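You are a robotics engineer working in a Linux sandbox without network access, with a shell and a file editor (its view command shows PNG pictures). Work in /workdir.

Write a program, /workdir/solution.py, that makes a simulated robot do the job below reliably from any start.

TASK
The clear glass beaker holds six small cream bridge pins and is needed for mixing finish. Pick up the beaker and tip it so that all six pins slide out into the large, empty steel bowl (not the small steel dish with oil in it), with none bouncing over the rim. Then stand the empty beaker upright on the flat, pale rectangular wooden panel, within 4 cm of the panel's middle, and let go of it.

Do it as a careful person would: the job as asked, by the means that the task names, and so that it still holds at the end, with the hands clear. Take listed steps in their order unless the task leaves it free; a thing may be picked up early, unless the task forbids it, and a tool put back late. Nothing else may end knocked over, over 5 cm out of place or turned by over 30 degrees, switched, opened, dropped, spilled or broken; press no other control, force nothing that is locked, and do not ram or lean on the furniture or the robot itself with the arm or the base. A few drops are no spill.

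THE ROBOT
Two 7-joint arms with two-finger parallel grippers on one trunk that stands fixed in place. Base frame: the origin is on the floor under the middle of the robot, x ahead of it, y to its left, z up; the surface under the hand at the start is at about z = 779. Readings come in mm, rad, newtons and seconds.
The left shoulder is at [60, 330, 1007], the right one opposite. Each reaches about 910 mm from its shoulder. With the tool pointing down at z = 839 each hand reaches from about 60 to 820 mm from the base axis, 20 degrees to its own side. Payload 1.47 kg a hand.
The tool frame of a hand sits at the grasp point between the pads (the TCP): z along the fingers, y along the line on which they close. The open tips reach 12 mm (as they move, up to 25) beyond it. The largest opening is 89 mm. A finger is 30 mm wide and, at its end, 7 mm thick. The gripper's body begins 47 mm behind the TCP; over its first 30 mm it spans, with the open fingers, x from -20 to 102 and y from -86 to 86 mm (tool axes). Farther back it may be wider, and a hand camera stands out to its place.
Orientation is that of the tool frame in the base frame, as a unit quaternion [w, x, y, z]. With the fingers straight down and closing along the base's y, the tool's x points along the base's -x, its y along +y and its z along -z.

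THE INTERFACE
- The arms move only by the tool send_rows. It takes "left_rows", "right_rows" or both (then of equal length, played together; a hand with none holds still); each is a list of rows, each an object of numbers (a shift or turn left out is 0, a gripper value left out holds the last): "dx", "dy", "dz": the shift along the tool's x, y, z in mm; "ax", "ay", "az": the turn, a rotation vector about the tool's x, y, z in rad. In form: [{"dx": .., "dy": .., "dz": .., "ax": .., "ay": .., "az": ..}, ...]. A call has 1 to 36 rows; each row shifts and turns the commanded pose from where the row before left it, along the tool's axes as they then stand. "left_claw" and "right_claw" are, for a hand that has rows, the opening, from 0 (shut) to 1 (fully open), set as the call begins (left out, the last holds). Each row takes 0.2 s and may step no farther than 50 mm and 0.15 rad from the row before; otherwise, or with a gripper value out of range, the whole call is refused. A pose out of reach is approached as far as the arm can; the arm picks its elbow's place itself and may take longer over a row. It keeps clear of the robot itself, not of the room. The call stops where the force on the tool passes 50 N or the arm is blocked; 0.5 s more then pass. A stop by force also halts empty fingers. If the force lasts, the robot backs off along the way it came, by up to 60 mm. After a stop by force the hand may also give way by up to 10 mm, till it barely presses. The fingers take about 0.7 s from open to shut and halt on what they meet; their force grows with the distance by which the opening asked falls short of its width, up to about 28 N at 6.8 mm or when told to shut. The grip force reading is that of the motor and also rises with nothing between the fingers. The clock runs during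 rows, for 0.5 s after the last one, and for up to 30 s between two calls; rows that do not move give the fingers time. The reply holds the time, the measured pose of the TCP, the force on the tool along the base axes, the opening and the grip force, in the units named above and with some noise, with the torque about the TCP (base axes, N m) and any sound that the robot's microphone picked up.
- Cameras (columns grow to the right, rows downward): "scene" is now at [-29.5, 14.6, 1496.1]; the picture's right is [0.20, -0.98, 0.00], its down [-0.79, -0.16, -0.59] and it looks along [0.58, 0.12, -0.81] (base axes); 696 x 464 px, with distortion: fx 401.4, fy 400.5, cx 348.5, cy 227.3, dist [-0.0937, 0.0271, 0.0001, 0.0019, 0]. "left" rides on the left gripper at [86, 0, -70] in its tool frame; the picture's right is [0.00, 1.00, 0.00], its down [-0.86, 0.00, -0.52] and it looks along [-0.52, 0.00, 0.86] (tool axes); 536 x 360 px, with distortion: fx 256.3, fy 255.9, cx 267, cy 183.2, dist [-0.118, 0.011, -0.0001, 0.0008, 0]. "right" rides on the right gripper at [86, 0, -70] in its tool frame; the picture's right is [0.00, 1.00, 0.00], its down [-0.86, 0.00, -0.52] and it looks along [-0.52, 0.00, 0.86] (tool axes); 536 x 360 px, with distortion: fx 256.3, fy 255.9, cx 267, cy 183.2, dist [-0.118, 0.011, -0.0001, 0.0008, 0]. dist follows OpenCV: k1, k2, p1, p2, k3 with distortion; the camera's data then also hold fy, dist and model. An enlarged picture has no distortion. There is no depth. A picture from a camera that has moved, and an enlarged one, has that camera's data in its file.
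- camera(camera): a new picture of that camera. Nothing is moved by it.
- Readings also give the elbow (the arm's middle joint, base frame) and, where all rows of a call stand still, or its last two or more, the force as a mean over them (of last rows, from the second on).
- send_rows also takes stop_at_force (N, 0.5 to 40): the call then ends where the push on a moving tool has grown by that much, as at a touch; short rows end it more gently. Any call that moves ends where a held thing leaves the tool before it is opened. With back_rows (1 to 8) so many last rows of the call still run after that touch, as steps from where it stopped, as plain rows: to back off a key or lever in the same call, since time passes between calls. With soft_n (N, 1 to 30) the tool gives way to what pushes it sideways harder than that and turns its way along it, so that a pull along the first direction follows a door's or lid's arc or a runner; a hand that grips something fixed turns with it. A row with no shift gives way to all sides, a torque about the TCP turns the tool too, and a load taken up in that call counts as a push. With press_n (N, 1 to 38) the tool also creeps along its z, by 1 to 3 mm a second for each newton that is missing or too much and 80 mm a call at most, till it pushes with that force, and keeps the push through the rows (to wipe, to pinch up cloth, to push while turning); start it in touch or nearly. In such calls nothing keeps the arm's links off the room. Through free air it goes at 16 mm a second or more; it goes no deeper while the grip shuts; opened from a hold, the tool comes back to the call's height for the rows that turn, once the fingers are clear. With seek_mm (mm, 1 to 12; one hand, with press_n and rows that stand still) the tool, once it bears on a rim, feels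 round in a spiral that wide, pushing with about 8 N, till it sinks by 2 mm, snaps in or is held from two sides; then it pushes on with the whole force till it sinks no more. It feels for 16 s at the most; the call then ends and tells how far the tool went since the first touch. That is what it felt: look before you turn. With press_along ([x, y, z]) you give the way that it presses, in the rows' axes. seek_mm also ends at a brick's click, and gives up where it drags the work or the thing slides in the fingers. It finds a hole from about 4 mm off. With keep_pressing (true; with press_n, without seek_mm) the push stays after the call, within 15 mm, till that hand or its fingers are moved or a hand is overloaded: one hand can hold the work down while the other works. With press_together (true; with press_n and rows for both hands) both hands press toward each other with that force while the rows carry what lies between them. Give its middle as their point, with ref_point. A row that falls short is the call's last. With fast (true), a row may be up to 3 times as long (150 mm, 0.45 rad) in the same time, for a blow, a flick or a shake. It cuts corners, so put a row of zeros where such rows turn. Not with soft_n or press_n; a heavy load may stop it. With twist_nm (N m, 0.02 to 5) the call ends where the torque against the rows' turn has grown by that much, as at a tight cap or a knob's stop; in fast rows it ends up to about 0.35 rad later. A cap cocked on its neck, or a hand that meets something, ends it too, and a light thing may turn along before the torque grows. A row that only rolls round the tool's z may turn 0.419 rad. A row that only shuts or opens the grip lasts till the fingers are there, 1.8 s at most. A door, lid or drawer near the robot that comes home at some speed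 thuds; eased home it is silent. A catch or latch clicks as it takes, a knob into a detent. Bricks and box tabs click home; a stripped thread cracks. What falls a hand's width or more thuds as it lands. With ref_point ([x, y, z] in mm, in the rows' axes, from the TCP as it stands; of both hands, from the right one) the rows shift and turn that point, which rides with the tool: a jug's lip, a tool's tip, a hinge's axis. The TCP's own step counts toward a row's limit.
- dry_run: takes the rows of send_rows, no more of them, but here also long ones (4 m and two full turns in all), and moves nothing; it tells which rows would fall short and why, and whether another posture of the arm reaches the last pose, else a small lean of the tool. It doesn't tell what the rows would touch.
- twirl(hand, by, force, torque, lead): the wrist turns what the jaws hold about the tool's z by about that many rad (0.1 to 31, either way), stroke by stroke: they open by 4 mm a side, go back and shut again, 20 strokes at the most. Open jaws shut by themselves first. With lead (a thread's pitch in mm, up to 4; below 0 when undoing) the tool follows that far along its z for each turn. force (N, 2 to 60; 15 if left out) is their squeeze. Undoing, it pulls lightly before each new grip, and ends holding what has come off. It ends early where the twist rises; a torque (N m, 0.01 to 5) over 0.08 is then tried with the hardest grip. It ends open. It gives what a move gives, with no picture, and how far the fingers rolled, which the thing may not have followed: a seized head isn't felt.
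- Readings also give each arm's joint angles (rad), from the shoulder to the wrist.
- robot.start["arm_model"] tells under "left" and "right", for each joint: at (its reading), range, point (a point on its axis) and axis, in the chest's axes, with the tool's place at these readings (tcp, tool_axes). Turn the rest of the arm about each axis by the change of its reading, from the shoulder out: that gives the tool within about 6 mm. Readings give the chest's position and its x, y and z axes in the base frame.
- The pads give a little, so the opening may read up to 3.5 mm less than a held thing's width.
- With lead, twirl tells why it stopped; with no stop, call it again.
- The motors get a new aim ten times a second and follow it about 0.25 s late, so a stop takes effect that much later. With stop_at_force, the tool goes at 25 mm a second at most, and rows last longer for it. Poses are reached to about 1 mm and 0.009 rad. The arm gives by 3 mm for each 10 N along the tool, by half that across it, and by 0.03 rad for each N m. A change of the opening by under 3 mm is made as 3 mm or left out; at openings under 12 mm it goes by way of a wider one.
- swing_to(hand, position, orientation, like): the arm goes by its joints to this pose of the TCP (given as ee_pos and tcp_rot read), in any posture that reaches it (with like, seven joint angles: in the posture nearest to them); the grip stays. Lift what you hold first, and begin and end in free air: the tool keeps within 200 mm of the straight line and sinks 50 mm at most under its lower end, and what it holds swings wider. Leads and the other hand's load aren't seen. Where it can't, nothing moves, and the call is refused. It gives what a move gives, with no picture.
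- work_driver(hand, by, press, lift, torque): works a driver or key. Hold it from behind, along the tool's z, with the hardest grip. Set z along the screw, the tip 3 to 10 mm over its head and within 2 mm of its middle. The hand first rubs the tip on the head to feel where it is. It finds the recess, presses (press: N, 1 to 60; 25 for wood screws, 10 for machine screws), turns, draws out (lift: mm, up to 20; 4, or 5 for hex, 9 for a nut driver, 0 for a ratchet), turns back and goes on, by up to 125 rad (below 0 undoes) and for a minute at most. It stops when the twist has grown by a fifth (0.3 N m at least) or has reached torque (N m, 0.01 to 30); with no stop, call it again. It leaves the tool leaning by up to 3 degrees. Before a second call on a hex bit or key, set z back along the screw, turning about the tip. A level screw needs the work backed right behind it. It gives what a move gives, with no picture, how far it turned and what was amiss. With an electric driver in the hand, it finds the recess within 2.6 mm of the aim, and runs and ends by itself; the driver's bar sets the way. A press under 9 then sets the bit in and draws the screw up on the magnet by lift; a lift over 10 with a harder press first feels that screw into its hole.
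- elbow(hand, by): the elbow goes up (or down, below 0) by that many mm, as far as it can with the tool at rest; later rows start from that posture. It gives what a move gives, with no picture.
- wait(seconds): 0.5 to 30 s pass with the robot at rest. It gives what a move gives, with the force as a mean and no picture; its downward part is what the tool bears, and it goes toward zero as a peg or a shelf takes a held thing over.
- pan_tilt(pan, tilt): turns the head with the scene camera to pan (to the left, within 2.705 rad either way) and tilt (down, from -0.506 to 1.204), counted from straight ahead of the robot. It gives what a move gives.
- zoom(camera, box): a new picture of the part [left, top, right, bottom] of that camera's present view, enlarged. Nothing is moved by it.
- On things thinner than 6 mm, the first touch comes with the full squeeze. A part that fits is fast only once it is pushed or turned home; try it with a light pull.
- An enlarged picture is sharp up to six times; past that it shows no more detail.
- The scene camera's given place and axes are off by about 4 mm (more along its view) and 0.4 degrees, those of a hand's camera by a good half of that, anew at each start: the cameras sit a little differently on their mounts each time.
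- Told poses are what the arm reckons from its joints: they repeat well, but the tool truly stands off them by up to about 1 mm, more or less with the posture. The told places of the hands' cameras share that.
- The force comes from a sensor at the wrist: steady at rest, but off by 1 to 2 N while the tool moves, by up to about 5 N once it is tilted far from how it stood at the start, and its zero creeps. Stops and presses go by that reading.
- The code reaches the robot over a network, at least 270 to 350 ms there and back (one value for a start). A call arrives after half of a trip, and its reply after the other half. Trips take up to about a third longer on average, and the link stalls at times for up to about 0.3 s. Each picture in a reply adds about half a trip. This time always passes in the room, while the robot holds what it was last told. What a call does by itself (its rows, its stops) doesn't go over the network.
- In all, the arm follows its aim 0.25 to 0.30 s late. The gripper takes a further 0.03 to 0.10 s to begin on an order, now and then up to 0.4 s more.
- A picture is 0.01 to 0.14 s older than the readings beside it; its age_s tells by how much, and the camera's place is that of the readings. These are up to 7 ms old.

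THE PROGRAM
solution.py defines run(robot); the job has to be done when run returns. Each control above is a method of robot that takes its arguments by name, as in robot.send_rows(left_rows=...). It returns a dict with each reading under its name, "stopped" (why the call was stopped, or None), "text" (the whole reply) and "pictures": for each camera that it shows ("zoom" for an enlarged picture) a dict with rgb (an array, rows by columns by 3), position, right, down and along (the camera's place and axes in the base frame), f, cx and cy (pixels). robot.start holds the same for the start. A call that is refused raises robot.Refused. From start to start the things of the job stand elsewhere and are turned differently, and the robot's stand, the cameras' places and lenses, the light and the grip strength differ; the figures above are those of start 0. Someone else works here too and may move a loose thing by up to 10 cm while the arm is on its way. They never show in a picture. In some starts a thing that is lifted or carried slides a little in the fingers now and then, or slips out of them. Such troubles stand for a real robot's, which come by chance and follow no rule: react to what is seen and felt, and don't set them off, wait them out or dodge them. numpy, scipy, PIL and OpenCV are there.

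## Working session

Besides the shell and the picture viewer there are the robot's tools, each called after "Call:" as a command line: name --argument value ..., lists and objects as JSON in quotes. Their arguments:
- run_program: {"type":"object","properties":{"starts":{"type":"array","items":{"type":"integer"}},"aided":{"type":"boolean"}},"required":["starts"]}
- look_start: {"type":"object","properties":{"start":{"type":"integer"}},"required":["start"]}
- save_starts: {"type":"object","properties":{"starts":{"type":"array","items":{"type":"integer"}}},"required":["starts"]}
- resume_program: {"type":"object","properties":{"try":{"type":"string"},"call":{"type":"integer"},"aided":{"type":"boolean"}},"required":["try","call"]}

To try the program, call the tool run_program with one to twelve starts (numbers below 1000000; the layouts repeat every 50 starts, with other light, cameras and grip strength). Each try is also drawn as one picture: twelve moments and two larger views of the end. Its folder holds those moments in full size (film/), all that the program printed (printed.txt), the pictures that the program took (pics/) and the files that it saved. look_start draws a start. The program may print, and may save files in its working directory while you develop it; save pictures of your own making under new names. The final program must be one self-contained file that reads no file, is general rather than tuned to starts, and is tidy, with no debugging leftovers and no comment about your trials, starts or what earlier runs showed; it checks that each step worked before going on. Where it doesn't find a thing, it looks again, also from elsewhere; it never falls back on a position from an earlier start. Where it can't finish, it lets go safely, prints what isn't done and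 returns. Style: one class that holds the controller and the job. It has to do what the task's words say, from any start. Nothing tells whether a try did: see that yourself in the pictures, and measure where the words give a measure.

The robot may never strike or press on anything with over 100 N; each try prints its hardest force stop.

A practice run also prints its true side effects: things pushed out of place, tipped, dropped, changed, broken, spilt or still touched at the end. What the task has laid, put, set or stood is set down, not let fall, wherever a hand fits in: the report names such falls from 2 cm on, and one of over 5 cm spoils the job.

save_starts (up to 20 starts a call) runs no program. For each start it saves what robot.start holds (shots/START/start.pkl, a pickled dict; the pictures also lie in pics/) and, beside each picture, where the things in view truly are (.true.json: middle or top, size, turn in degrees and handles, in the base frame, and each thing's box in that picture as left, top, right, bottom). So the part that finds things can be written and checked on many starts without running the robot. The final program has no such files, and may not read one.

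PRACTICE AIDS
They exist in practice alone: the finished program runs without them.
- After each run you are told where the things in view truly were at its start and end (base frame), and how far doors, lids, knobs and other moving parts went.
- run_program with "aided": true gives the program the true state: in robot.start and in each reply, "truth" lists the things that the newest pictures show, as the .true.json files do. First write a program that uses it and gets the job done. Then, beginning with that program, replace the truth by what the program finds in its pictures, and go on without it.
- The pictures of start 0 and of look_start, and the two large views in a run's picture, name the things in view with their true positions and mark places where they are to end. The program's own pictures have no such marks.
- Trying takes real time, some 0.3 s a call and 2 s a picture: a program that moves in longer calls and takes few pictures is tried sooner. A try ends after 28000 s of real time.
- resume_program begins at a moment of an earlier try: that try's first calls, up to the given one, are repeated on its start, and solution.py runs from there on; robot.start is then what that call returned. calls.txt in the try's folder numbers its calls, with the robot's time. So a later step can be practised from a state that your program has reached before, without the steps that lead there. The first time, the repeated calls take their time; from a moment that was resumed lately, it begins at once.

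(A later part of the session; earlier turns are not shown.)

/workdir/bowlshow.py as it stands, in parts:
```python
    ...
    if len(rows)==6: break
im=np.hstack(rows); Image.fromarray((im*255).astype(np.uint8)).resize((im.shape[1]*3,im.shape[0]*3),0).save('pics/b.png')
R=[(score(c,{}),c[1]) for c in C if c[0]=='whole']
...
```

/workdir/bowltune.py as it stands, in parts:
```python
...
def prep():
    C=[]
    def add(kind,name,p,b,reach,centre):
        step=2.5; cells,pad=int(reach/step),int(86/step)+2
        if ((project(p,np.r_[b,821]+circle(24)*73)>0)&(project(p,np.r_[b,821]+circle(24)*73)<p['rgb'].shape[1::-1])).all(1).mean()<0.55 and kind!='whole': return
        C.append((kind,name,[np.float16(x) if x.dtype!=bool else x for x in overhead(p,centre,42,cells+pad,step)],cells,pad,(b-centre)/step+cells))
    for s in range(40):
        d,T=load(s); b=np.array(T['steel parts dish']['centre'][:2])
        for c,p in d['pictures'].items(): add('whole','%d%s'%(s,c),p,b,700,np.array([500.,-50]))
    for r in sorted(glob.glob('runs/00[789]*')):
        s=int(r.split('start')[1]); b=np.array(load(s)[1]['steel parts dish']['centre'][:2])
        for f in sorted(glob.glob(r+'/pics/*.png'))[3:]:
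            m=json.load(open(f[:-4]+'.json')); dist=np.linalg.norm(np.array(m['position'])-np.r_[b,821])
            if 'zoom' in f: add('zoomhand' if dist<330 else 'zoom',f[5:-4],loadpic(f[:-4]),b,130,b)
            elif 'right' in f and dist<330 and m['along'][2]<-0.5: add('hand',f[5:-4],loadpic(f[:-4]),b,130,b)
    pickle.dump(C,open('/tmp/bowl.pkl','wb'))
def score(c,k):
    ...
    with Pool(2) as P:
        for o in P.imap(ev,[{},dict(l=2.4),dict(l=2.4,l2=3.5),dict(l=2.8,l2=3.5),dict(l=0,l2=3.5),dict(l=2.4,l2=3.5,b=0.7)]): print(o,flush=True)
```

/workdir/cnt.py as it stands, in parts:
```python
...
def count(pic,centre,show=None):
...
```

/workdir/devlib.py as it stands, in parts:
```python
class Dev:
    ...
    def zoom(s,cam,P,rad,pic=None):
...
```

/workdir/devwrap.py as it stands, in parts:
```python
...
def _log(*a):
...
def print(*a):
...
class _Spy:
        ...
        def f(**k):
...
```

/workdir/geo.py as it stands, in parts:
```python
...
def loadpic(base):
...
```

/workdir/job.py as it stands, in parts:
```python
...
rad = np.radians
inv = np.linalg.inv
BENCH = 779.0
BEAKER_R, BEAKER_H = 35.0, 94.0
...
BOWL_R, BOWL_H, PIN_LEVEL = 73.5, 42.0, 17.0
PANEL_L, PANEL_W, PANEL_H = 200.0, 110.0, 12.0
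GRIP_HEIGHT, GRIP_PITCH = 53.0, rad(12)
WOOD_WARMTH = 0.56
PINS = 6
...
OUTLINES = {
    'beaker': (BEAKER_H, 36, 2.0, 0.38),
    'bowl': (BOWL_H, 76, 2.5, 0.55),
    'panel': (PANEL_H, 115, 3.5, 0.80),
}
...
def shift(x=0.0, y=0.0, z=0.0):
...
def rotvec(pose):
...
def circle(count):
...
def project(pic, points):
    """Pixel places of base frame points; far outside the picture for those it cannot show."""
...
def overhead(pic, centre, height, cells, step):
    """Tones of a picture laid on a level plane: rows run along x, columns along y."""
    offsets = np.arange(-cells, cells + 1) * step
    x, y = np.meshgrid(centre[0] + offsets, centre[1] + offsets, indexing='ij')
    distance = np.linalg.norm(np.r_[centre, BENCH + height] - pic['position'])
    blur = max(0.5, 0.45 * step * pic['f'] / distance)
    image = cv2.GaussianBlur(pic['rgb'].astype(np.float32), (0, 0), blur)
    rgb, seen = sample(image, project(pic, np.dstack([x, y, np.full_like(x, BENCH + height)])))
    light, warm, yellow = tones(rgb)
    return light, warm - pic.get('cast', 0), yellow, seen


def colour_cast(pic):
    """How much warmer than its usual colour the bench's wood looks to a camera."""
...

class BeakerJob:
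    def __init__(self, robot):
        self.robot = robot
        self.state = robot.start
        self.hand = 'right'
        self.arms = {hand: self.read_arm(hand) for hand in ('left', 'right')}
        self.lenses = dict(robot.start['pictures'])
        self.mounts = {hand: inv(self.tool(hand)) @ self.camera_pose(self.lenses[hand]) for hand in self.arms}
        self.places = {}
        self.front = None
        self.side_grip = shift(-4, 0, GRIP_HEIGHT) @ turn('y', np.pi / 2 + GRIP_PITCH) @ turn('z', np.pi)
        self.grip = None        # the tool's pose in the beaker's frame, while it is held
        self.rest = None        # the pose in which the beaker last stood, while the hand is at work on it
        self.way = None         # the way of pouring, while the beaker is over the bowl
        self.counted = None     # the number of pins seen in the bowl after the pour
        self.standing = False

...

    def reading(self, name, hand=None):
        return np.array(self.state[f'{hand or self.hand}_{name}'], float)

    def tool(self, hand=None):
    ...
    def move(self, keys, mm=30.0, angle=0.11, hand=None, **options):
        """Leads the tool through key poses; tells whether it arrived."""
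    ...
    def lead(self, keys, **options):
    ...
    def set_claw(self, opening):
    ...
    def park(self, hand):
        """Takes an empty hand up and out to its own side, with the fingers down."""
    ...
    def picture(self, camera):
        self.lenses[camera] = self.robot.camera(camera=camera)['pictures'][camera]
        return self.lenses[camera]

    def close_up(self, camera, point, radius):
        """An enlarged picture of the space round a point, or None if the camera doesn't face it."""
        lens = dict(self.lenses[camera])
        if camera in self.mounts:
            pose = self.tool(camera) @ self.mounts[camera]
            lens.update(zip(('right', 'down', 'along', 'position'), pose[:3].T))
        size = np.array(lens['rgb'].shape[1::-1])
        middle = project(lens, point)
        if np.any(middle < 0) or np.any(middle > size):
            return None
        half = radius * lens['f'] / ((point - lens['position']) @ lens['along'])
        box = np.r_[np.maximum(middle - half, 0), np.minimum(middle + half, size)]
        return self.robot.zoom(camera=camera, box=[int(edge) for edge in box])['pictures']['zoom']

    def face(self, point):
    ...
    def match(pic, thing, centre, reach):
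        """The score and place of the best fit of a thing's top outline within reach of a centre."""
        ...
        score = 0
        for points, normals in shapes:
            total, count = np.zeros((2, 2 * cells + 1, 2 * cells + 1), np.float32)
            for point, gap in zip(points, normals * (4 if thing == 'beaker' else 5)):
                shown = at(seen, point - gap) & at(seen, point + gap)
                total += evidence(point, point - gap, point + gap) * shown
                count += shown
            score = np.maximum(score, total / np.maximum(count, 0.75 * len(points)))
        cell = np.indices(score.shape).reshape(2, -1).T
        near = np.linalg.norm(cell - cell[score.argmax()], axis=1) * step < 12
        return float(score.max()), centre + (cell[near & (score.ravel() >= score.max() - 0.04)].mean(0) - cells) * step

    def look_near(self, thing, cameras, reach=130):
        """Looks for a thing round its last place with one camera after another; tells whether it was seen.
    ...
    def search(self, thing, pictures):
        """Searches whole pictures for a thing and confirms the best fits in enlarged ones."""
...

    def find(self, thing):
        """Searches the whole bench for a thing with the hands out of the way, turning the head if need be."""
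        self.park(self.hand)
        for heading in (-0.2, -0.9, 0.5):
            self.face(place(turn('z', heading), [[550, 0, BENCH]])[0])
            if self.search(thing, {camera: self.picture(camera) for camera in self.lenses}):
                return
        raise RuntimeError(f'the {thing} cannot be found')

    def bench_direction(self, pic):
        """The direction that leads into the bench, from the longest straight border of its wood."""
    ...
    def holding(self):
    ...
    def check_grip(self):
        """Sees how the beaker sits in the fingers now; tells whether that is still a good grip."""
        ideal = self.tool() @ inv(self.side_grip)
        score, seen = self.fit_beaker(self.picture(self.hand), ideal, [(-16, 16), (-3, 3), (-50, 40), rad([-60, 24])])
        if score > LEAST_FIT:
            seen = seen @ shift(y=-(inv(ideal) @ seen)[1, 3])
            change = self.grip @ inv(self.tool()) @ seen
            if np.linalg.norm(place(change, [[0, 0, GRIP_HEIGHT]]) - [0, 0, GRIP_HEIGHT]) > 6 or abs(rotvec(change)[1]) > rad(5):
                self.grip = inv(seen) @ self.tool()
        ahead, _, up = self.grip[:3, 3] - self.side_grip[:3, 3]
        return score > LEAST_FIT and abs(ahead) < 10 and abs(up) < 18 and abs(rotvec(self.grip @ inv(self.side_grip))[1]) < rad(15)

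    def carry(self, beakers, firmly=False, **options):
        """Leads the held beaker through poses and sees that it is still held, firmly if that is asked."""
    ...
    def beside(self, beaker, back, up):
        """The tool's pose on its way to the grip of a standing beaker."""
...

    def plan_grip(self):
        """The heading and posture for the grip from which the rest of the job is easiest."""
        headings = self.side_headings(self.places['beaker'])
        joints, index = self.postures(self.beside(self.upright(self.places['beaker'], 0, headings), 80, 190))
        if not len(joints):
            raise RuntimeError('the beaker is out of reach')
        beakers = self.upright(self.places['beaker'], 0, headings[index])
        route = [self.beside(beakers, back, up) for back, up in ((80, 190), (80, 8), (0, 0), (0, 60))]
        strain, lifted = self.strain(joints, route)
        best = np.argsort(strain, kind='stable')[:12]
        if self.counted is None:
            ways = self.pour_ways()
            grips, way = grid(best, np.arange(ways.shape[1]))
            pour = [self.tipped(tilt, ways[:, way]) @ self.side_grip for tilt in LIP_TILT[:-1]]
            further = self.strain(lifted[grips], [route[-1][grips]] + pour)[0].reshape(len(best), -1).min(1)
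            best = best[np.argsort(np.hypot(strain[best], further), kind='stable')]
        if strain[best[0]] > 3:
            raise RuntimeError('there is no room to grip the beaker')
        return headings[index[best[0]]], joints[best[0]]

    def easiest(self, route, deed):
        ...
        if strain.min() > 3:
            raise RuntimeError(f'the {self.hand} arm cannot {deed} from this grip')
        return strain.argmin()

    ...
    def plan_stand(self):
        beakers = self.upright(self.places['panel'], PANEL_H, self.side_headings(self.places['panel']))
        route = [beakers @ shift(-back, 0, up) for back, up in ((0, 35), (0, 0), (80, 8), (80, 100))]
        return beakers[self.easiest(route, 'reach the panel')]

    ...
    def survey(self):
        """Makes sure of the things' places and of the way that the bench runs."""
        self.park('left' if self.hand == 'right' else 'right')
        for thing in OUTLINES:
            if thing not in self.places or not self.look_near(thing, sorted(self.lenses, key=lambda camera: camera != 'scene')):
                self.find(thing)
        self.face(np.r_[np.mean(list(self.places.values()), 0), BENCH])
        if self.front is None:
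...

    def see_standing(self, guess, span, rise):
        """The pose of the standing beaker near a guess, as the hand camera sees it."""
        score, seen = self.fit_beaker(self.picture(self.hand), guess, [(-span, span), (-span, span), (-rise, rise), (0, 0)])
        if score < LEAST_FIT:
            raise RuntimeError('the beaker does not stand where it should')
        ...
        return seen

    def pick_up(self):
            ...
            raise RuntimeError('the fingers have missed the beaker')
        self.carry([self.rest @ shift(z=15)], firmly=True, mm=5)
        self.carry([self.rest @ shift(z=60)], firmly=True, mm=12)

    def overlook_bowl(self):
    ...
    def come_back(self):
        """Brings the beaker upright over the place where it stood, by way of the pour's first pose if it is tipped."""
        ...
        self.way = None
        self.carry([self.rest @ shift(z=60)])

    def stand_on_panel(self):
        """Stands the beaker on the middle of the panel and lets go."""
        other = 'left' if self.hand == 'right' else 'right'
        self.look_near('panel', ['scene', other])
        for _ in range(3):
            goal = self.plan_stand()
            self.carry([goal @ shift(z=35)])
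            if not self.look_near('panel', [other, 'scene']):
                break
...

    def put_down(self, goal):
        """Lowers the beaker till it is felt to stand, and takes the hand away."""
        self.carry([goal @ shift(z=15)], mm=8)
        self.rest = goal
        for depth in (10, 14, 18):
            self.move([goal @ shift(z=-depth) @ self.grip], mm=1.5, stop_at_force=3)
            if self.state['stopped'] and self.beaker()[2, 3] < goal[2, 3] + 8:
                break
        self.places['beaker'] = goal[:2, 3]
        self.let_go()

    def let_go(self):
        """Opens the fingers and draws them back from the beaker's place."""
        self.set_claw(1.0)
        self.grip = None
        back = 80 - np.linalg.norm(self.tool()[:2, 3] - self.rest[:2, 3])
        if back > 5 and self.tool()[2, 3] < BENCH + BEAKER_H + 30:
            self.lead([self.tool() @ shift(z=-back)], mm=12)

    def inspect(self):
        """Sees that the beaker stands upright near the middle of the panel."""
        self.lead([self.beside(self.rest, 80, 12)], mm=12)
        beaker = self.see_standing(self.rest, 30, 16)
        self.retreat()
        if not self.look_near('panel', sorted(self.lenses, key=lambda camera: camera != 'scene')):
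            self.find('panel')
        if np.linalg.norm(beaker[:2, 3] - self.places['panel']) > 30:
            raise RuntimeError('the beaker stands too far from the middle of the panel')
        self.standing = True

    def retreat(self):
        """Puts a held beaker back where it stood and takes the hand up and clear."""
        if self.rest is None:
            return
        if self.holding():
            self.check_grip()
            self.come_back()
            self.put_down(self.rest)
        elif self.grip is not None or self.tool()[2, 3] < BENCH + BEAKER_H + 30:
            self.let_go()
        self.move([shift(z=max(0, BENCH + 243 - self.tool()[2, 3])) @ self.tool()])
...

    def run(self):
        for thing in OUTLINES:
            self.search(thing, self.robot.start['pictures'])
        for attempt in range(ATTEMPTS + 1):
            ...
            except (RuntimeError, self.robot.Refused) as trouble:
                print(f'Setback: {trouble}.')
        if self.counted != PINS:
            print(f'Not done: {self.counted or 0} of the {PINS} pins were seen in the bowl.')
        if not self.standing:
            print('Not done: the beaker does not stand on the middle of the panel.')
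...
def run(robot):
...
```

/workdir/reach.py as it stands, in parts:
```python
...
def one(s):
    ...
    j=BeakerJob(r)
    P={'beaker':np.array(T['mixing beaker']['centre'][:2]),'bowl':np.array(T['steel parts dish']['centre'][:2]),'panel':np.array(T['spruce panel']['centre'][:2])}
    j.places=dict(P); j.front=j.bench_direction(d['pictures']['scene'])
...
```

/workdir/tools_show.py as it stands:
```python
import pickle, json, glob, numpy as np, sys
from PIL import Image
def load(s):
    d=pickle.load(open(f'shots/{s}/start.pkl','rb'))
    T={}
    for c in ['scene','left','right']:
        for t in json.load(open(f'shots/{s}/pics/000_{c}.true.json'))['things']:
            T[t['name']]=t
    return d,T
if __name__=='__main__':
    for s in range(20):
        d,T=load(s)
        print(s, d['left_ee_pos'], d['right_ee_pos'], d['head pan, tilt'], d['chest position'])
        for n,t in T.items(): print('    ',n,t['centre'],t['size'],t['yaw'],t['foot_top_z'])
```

```bash
cd /workdir && python3 - <<'E'
s=open('job.py').read()
s=s.replace("WOOD_WARMTH = 0.56","WOOD_WARMTH = 0.57")
s=s.replace("self.lenses = dict(robot.start['pictures'])","self.lenses = {camera: dict(pic, cast=colour_cast(pic)) for camera, pic in robot.start['pictures'].items()}")
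s=s.replace("""        self.lenses[camera] = self.robot.camera(camera=camera)['pictures'][camera]
""","""        self.lenses[camera] = dict(self.robot.camera(camera=camera)['pictures'][camera], cast=self.lenses[camera]['cast'])
""")
s=s.replace("""        return self.robot.zoom(camera=camera, box=[int(edge) for edge in box])['pictures']['zoom']
""","""        return dict(self.robot.zoom(camera=camera, box=[int(edge) for edge in box])['pictures']['zoom'], cast=lens['cast'])
""")
s=s.replace("self.search(thing, self.robot.start['pictures'])","self.search(thing, self.lenses)")
open('job.py','w').write(s)
s=open('bowltune.py').read()
s=s.replace("for c,p in d['pictures'].items(): add('whole','%d%s'%(s,c),p,b,700,np.array([500.,-50]))","for c,p in d['pictures'].items(): add('whole','%d%s'%(s,c),dict(p,cast=colour_cast(p)),b,700,np.array([500.,-50]))")
s=s.replace("        for f in sorted(glob.glob(r+'/pics/*.png'))[3:]:","        cast={c:colour_cast(loadpic(r+'/pics/000_'+c)) for c in ('left','right','scene')}\n        L=lambda f:dict(loadpic(f[:-4]),cast=cast['scene' if m['position'][2]>1400 else 'left' if m['position'][1]>150 else 'right'])\n        for f in sorted(glob.glob(r+'/pics/*.png'))[3:]:")
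s=s.replace("f[5:-4],loadpic(f[:-4]),b","f[5:-4],L(f),b")
s=s.replace("[{},dict(l=2.4),dict(l=2.4,l2=3.5),dict(l=2.8,l2=3.5),dict(l=0,l2=3.5),dict(l=2.4,l2=3.5,b=0.7)]","[{},dict(b=0.7),dict(w=0.42),dict(w=0.34),dict(b=0.7,g=1.5),dict(b=0.5,g=2)]")
open('bowltune.py','w').write(s)
E
rm /tmp/bowl.pkl; time OMP_NUM_THREADS=1 python3 bowltune.py
```

```text
{}
   whole    n40 true pct(0,5,20,50) [0.29 0.73 0.93 0.97] false pct(50,90,100) [0.47 0.55 0.65]
   zoom     n83 true pct(0,5,20,50) [0.02 0.21 0.45 0.83] false pct(50,90,100) [0.24 0.36 0.47]
   zoomhand n25 true pct(0,5,20,50) [0.67 0.69 0.8  0.85] false pct(50,90,100) [0.27 0.31 0.35]
   hand     n160 true pct(0,5,20,50) [0.59 0.67 0.78 0.83] false pct(50,90,100) [0.24 0.29 0.35]
{'b': 0.7}
   whole    n40 true pct(0,5,20,50) [0.29 0.75 0.94 0.97] false pct(50,90,100) [0.5  0.55 0.66]
   zoom     n83 true pct(0,5,20,50) [0.02 0.23 0.47 0.83] false pct(50,90,100) [0.26 0.38 0.51]
   zoomhand n25 true pct(0,5,20,50) [0.7  0.72 0.8  0.85] false pct(50,90,100) [0.32 0.34 0.38]
   hand     n160 true pct(0,5,20,50) [0.6  0.69 0.79 0.84] false pct(50,90,100) [0.26 0.31 0.42]
{'w': 0.42}
   whole    n40 true pct(0,5,20,50) [0.3  0.74 0.92 0.95] false pct(50,90,100) [0.48 0.54 0.67]
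   zoom     n83 true pct(0,5,20,50) [0.02 0.22 0.45 0.81] false pct(50,90,100) [0.24 0.36 0.47]
   zoomhand n25 true pct(0,5,20,50) [0.65 0.67 0.77 0.85] false pct(50,90,100) [0.28 0.31 0.34]
   hand     n160 true pct(0,5,20,50) [0.55 0.63 0.76 0.81] false pct(50,90,100) [0.25 0.29 0.34]
{'w': 0.34}
   whole    n40 true pct(0,5,20,50) [0.27 0.72 0.95 0.98] false pct(50,90,100) [0.47 0.55 0.65]
   zoom     n83 true pct(0,5,20,50) [0.02 0.22 0.45 0.8 ] false pct(50,90,100) [0.24 0.36 0.47]
   zoomhand n25 true pct(0,5,20,50) [0.64 0.69 0.78 0.83] false pct(50,90,100) [0.27 0.3  0.35]
   hand     n160 true pct(0,5,20,50) [0.6  0.68 0.79 0.84] false pct(50,90,100) [0.24 0.29 0.36]
{'b': 0.7, 'g': 1.5}
   whole    n40 true pct(0,5,20,50) [0.32 0.8  0.95 0.98] false pct(50,90,100) [0.54 0.59 0.69]
   zoom     n83 true pct(0,5,20,50) [0.04 0.25 0.49 0.83] false pct(50,90,100) [0.29 0.42 0.54]
   zoomhand n25 true pct(0,5,20,50) [0.72 0.76 0.82 0.86] false pct(50,90,100) [0.35 0.38 0.45]
   hand     n160 true pct(0,5,20,50) [0.63 0.71 0.8  0.84] false pct(50,90,100) [0.3  0.33 0.52]
{'b': 0.5, 'g': 2}
   whole    n40 true pct(0,5,20,50) [0.34 0.77 0.94 0.97] false pct(50,90,100) [0.52 0.59 0.69]
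   zoom     n83 true pct(0,5,20,50) [0.05 0.25 0.47 0.83] false pct(50,90,100) [0.28 0.42 0.54]
   zoomhand n25 true pct(0,5,20,50) [0.71 0.72 0.8  0.85] false pct(50,90,100) [0.33 0.35 0.44]
   hand     n160 true pct(0,5,20,50) [0.63 0.7  0.79 0.84] false pct(50,90,100) [0.29 0.32 0.44]
real	0m33.781s
user	0m49.435s
sys	0m4.135s
```

```bash
cd /workdir && cat > falsewhole.py <<'E'
from tools_show import load
from job import *
import job
from multiprocessing import Pool
from PIL import Image, ImageDraw
NAMES={'beaker': 'mixing beaker', 'bowl': 'steel parts dish', 'panel': 'spruce panel'}
src=open('job.py').read().replace("        cell = np.indices(score.shape).reshape(2, -1).T","        return score, cells, step\n        cell = 0")
ns={}; exec(src,ns)
def one(s):
    d,T=load(s); out=[]
    for thing,name in NAMES.items():
        b=np.array(T[name]['centre'][:2])
        for c,p in d['pictures'].items():
            p=dict(p,cast=colour_cast(p)); centre=np.array([500.,-50])
            sc,cells,step=ns['BeakerJob'].match(p,thing,centre,800)
            xy=(np.indices(sc.shape)-cells)*step+centre[:,None,None]; dist=np.hypot(*(xy-b[:,None,None]))
            f=np.where(dist>{'beaker':25,'bowl':35,'panel':110}[thing],sc,0); i=np.unravel_index(f.argmax(),f.shape)
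            out.append((thing,s,c,float(sc[dist<18].max()),float(f.max()),xy[:,i[0],i[1]]))
    return out
if __name__=='__main__':
    with Pool(2) as P: R=sum(P.map(one,range(40)),[])
    tiles=[]
    for thing in NAMES:
        r=[x for x in R if x[0]==thing]
        t=np.array([x[3] for x in r]).reshape(-1,3); f=np.array([x[4] for x in r]).reshape(-1,3)
        print(thing,'best true',np.sort(t.max(1))[:6].round(2),'scene true',np.sort(t[:,0])[:6].round(2),'false',np.sort(f.max(1))[-6:].round(2),'starts where false wins',np.nonzero(f.max(1)>t.max(1))[0])
        for x in sorted(r,key=lambda x:-x[4])[:7]:
            p=load(x[1])[0]['pictures'][x[2]]; h,rr=OUTLINES[thing][:2]
            im=Image.fromarray(p['rgb']); dr=ImageDraw.Draw(im); q=project(p,np.r_[x[5],BENCH+h]+circle(30)*(rr-2)); m=q.mean(0)
            for u,v in q: dr.point((u,v),fill=(255,0,0))
            im=im.crop((m[0]-75,m[1]-75,m[0]+75,m[1]+75)).resize((225,225)); ImageDraw.Draw(im).text((2,2),'%s %d %s %.2f'%(x[0],x[1],x[2],x[4]),fill=(0,255,0)); tiles.append(np.array(im))
    Image.fromarray(np.vstack([np.hstack(tiles[i:i+7]) for i in (0,7,14)])).save('pics/b.png')
E
time OMP_NUM_THREADS=1 python3 falsewhole.py
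```

```text
beaker best true [0.49 0.52 0.54 0.58 0.59 0.62] scene true [0.34 0.39 0.4  0.45 0.46 0.47] false [0.27 0.28 0.29 0.29 0.3  0.33] starts where false wins []
bowl best true [0.73 0.73 0.76 0.81 0.89 0.89] scene true [0.02 0.22 0.27 0.36 0.38 0.4 ] false [0.53 0.55 0.57 0.57 0.59 0.65] starts where false wins []
panel best true [0.99 1.   1.   1.   1.   1.  ] scene true [0.85 0.99 0.99 1.   1.   1.  ] false [0.74 0.75 0.76 0.76 0.78 0.84] starts where false wins []
real	1m2.403s
user	1m57.341s
sys	0m5.006s
```

View /workdir/pics/b.png

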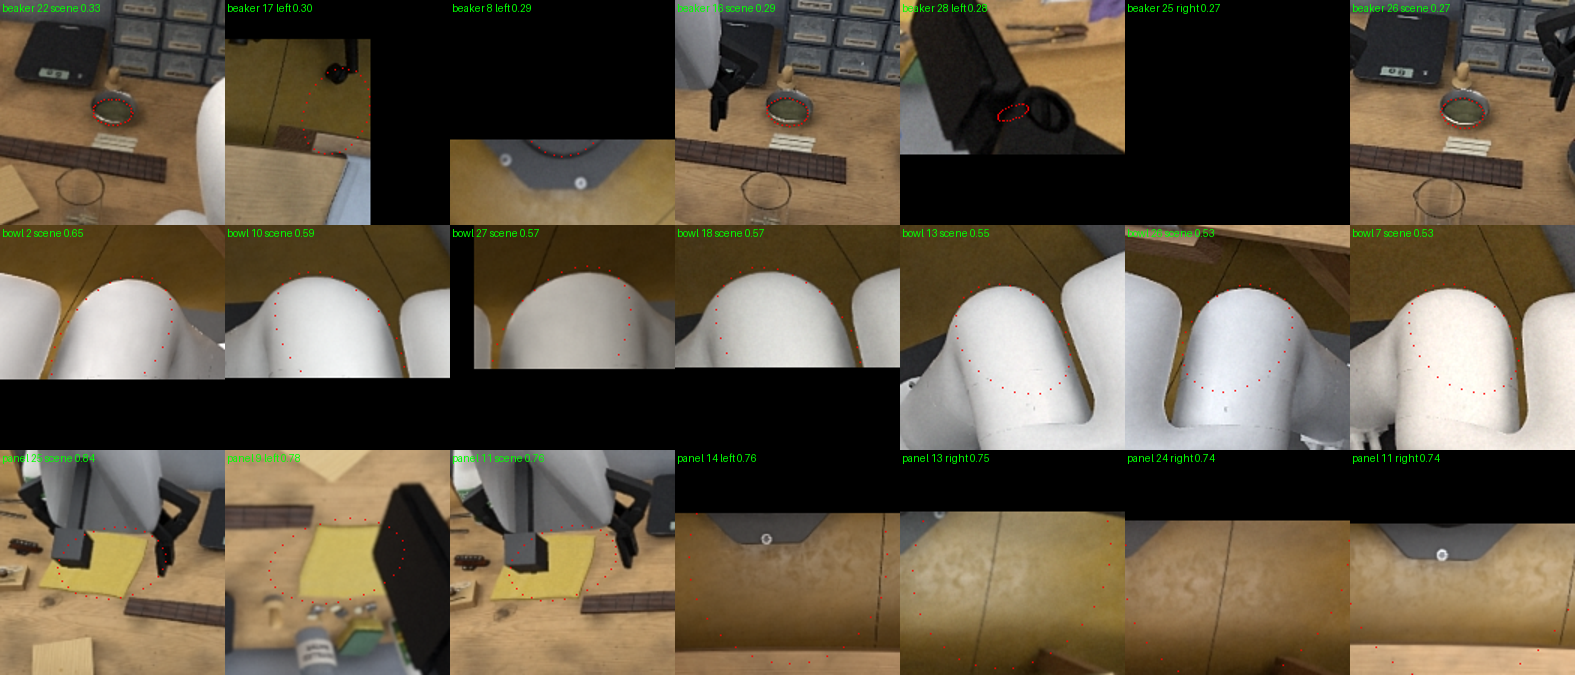

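```bash
cd /workdir && python3 - <<'E'
s=open('job.py').read()
def rep(a,b,n=1):
    global s
    assert s.count(a)==n,(a,s.count(a))
    s=s.replace(a,b)
rep("""WOOD_WARMTH = 0.57
PINS = 6
ATTEMPTS = 8
LEAST_FIT = 0.42
""","""CARRY_HEIGHT = 45.0
FIRM_GRIP = 10.0
PINS = 6
ATTEMPTS = 8

WOOD_WARMTH = 0.57
OWN_BODY = 160.0    # what seems to lie at a smaller x than this is the robot itself
LEAST_FIT_STANDING, LEAST_FIT_HELD = 0.48, 0.35
""")
rep("'bowl': (BOWL_H, 76, 2.5, 0.55)","'bowl': (BOWL_H, 76, 2.5, 0.52)")
rep("return light, warm - pic.get('cast', 0), yellow, seen\n","return light, warm - pic.get('cast', 0), yellow, seen & (x > OWN_BODY)\n")
rep("        self.hand = 'right'\n","        self.hand = self.next_hand = 'right'\n")
rep("""    def reading(self, name""","""    def other_hand(self):
        return 'left' if self.hand == 'right' else 'right'

    def reading(self, name""")
rep("rad([-60, 24])","rad([-18, 18])")
rep("""        if score > LEAST_FIT:
            seen = seen @""","""        if score > LEAST_FIT_HELD:
            seen = seen @""")
rep("""        return score > LEAST_FIT and abs(ahead) < 10 and abs(up) < 18 and abs(rotvec(self.grip @ inv(self.side_grip))[1]) < rad(15)
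""","""        seated = abs(ahead) < 10 and abs(up) < 18 and abs(rotvec(self.grip @ inv(self.side_grip))[1]) < rad(15)
        return score > LEAST_FIT_HELD and seated and self.reading('finger_force') > FIRM_GRIP
""")
rep("if score < LEAST_FIT:","if score < LEAST_FIT_STANDING:")
rep("""    def plan_grip(self):""","""    def give_over(self, deed):
        \"\"\"Gives up a step that this arm cannot do; once the pins are out, the other arm tries next.\"\"\"
        if self.counted is not None:
            self.next_hand = self.other_hand()
        raise RuntimeError(f'the {self.hand} arm cannot {deed}')

    def plan_grip(self):""")
rep("raise RuntimeError('the beaker is out of reach')","self.give_over('reach the beaker')")
rep("raise RuntimeError('there is no room to grip the beaker')","self.give_over('grip the beaker')")
rep("raise RuntimeError(f'the {self.hand} arm cannot {deed} from this grip')","self.give_over(deed)")
rep("((80, 190), (80, 8), (0, 0), (0, 60))","((80, 190), (80, 8), (0, 0), (0, CARRY_HEIGHT))")
rep("""        self.park('left' if self.hand == 'right' else 'right')
        for thing in OUTLINES:
            if thing not in self.places or not self.look_near(thing, sorted(self.lenses, key=lambda camera: camera != 'scene')):
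                self.find(thing)
""","""        self.hand = self.next_hand
        self.park(self.other_hand())
        for thing in OUTLINES if self.counted is None else ('beaker', 'panel'):
            self.locate(thing)
""")
rep("""    def find(self, thing):
        \"\"\"Searches the whole bench for a thing with the hands out of the way, turning the head if need be.\"\"\"
        self.park(self.hand)
""","""    def locate(self, thing):
        \"\"\"Finds a thing near its last place or else on the whole bench, with the hands aside and the head turning.\"\"\"
        if thing in self.places and self.look_near(thing, ['scene', 'left', 'right']):
            return
        self.park(self.hand)
""")
rep("""        self.carry([self.rest @ shift(z=15)], firmly=True, mm=5)
        self.carry([self.rest @ shift(z=60)], firmly=True, mm=12)
""","""        self.carry([self.rest @ shift(z=CARRY_HEIGHT)], firmly=True, mm=6)
""")
rep("""        self.carry([self.rest @ shift(z=60)])
""","""        self.carry([self.rest @ shift(z=CARRY_HEIGHT)])
""")
rep("""        other = 'left' if self.hand == 'right' else 'right'
        self.look_near('panel', ['scene', other])
""","""        self.look_near('panel', ['scene', self.other_hand()])
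""")
rep("self.look_near('panel', [other, 'scene'])","self.look_near('panel', [self.other_hand(), 'scene'])")
rep("self.carry([goal @ shift(z=35)])","self.carry([goal @ shift(z=CARRY_HEIGHT - PANEL_H)])")
rep("for back, up in ((0, 35), (0, 0), (80, 8), (80, 100))","for back, up in ((0, CARRY_HEIGHT), (0, 0), (80, 8), (80, 100))")
a=s.index("    def put_down(self, goal):"); b=s.index("    def run(self):")
s=s[:a]+'''    def put_down(self, goal):
        """Lowers the beaker till it is felt to stand, and lets go."""
        self.carry([goal @ shift(z=np.clip(self.beaker()[2, 3] - goal[2, 3], 5, 15))], mm=8)
        self.rest = goal
        for _ in range(3):
            self.move([goal @ shift(z=-18) @ self.grip], mm=1.5, stop_at_force=3)
            self.check_grip()
            if self.beaker()[2, 3] < goal[2, 3] + 8:
                break
        self.let_go()

    def let_go(self):
        self.places['beaker'] = self.beaker()[:2, 3]
        self.set_claw(1.0)
        self.grip = None

    def draw_back(self):
        """Draws open fingers that are at the beaker's height out from round it."""
        back = 80 - np.linalg.norm(self.tool()[:2, 3] - self.places['beaker'])
        if back > 5 and self.tool()[2, 3] < BENCH + BEAKER_H + 30:
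            self.lead([self.tool() @ shift(z=-back)], mm=12)

    def inspect(self):
        """Sees that the beaker stands upright near the middle of the panel."""
        self.draw_back()
        self.lead([self.beside(self.rest, 80, 12)], mm=12)
        beaker = self.see_standing(self.rest, 30, 16)
        self.retreat()
        self.locate('panel')
        if np.linalg.norm(beaker[:2, 3] - self.places['panel']) > 30:
            raise RuntimeError('the beaker stands too far from the middle of the panel')
        self.standing = True

    def retreat(self):
        """Puts a held beaker back where it stood and takes the hand up and clear."""
        if self.rest is None:
            return
        if self.holding():
            self.check_grip()
            if np.linalg.norm(self.beaker()[:2, 3] - self.rest[:2, 3]) > 30:
                self.come_back()
            self.put_down(self.rest)
        elif self.grip is not None:
            self.let_go()
        self.draw_back()
        self.move([shift(z=max(0, BENCH + 243 - self.tool()[2, 3])) @ self.tool()])
        if self.way is not None:
            self.move([self.beside(self.rest, 80, 190)])
        self.rest = self.way = None

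    def give_up(self):
        """Lowers a beaker that cannot be taken back till it rests on what is below, and lets go there."""
        self.move([shift(z=BENCH - 18 - self.beaker()[2, 3]) @ self.tool()], mm=4, stop_at_force=4)
        self.let_go()
        self.move([self.tool() @ shift(z=-80), shift(z=150) @ self.tool() @ shift(z=-80)], mm=12, stop_at_force=15)

'''+s[b:]
rep("""                print(f'Setback: {trouble}.')
""","""                print(f'Setback: {trouble}.')
        if self.grip is not None:
            self.give_up()
""")
open('job.py','w').write(s)
E
awk 'length>120 {print FILENAME": "FNR": "length}' job.py
```

```text
job.py: 281: 122
job.py: 318: 122
job.py: 333: 123
job.py: 365: 130
job.py: 366: 132
job.py: 367: 123
job.py: 465: 122
job.py: 469: 123
job.py: 471: 132
job.py: 510: 129
job.py: 607: 124
job.py: 648: 130
```

```bash
cd /workdir && python3 - <<'E'
s=open('devwrap.py').read()
s=s.replace("    j.run()\n","    import os; _log('cwd', os.getcwd(), {c: round(p['cast'], 2) for c, p in j.lenses.items()})\n    j.run()\n")
open('devwrap.py','w').write(s)
E
cat job.py devwrap.py > solution.py; python3 -c "import solution" ; rm -f log.txt; OMP_NUM_THREADS=1 python3 - <<'E'
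from tools_show import load
from job import *
class R: Refused=KeyError
out=[]
for s in range(40):
    d,T=load(s); r=R(); r.start=d; j=BeakerJob(r); j.places={'beaker':np.array(T['mixing beaker']['centre'][:2])}
    out.append(round(np.degrees(j.bench_direction(j.lenses['scene']))))
print(out); print([round(load(s)[1]['mixing beaker']['centre'][0]) for s in range(40)])
E
```

```text
[0, 0, 1, 0, 0, 0, 0, 0, -45, 0, 0, 0, 0, 0, 0, 1, 1, 0, 0, 0, 0, 0, -45, 0, 1, 0, 0, 0, 0, 1, 0, 0, 0, 0, 0, 0, -45, 0, 0, 0]
[445, 495, 495, 445, 495, 445, 495, 495, 436, 545, 495, 495, 495, 545, 545, 495, 495, 495, 495, 495, 545, 345, 401, 495, 545, 495, 445, 495, 495, 545, 545, 495, 495, 545, 445, 495, 401, 445, 395, 495]
```

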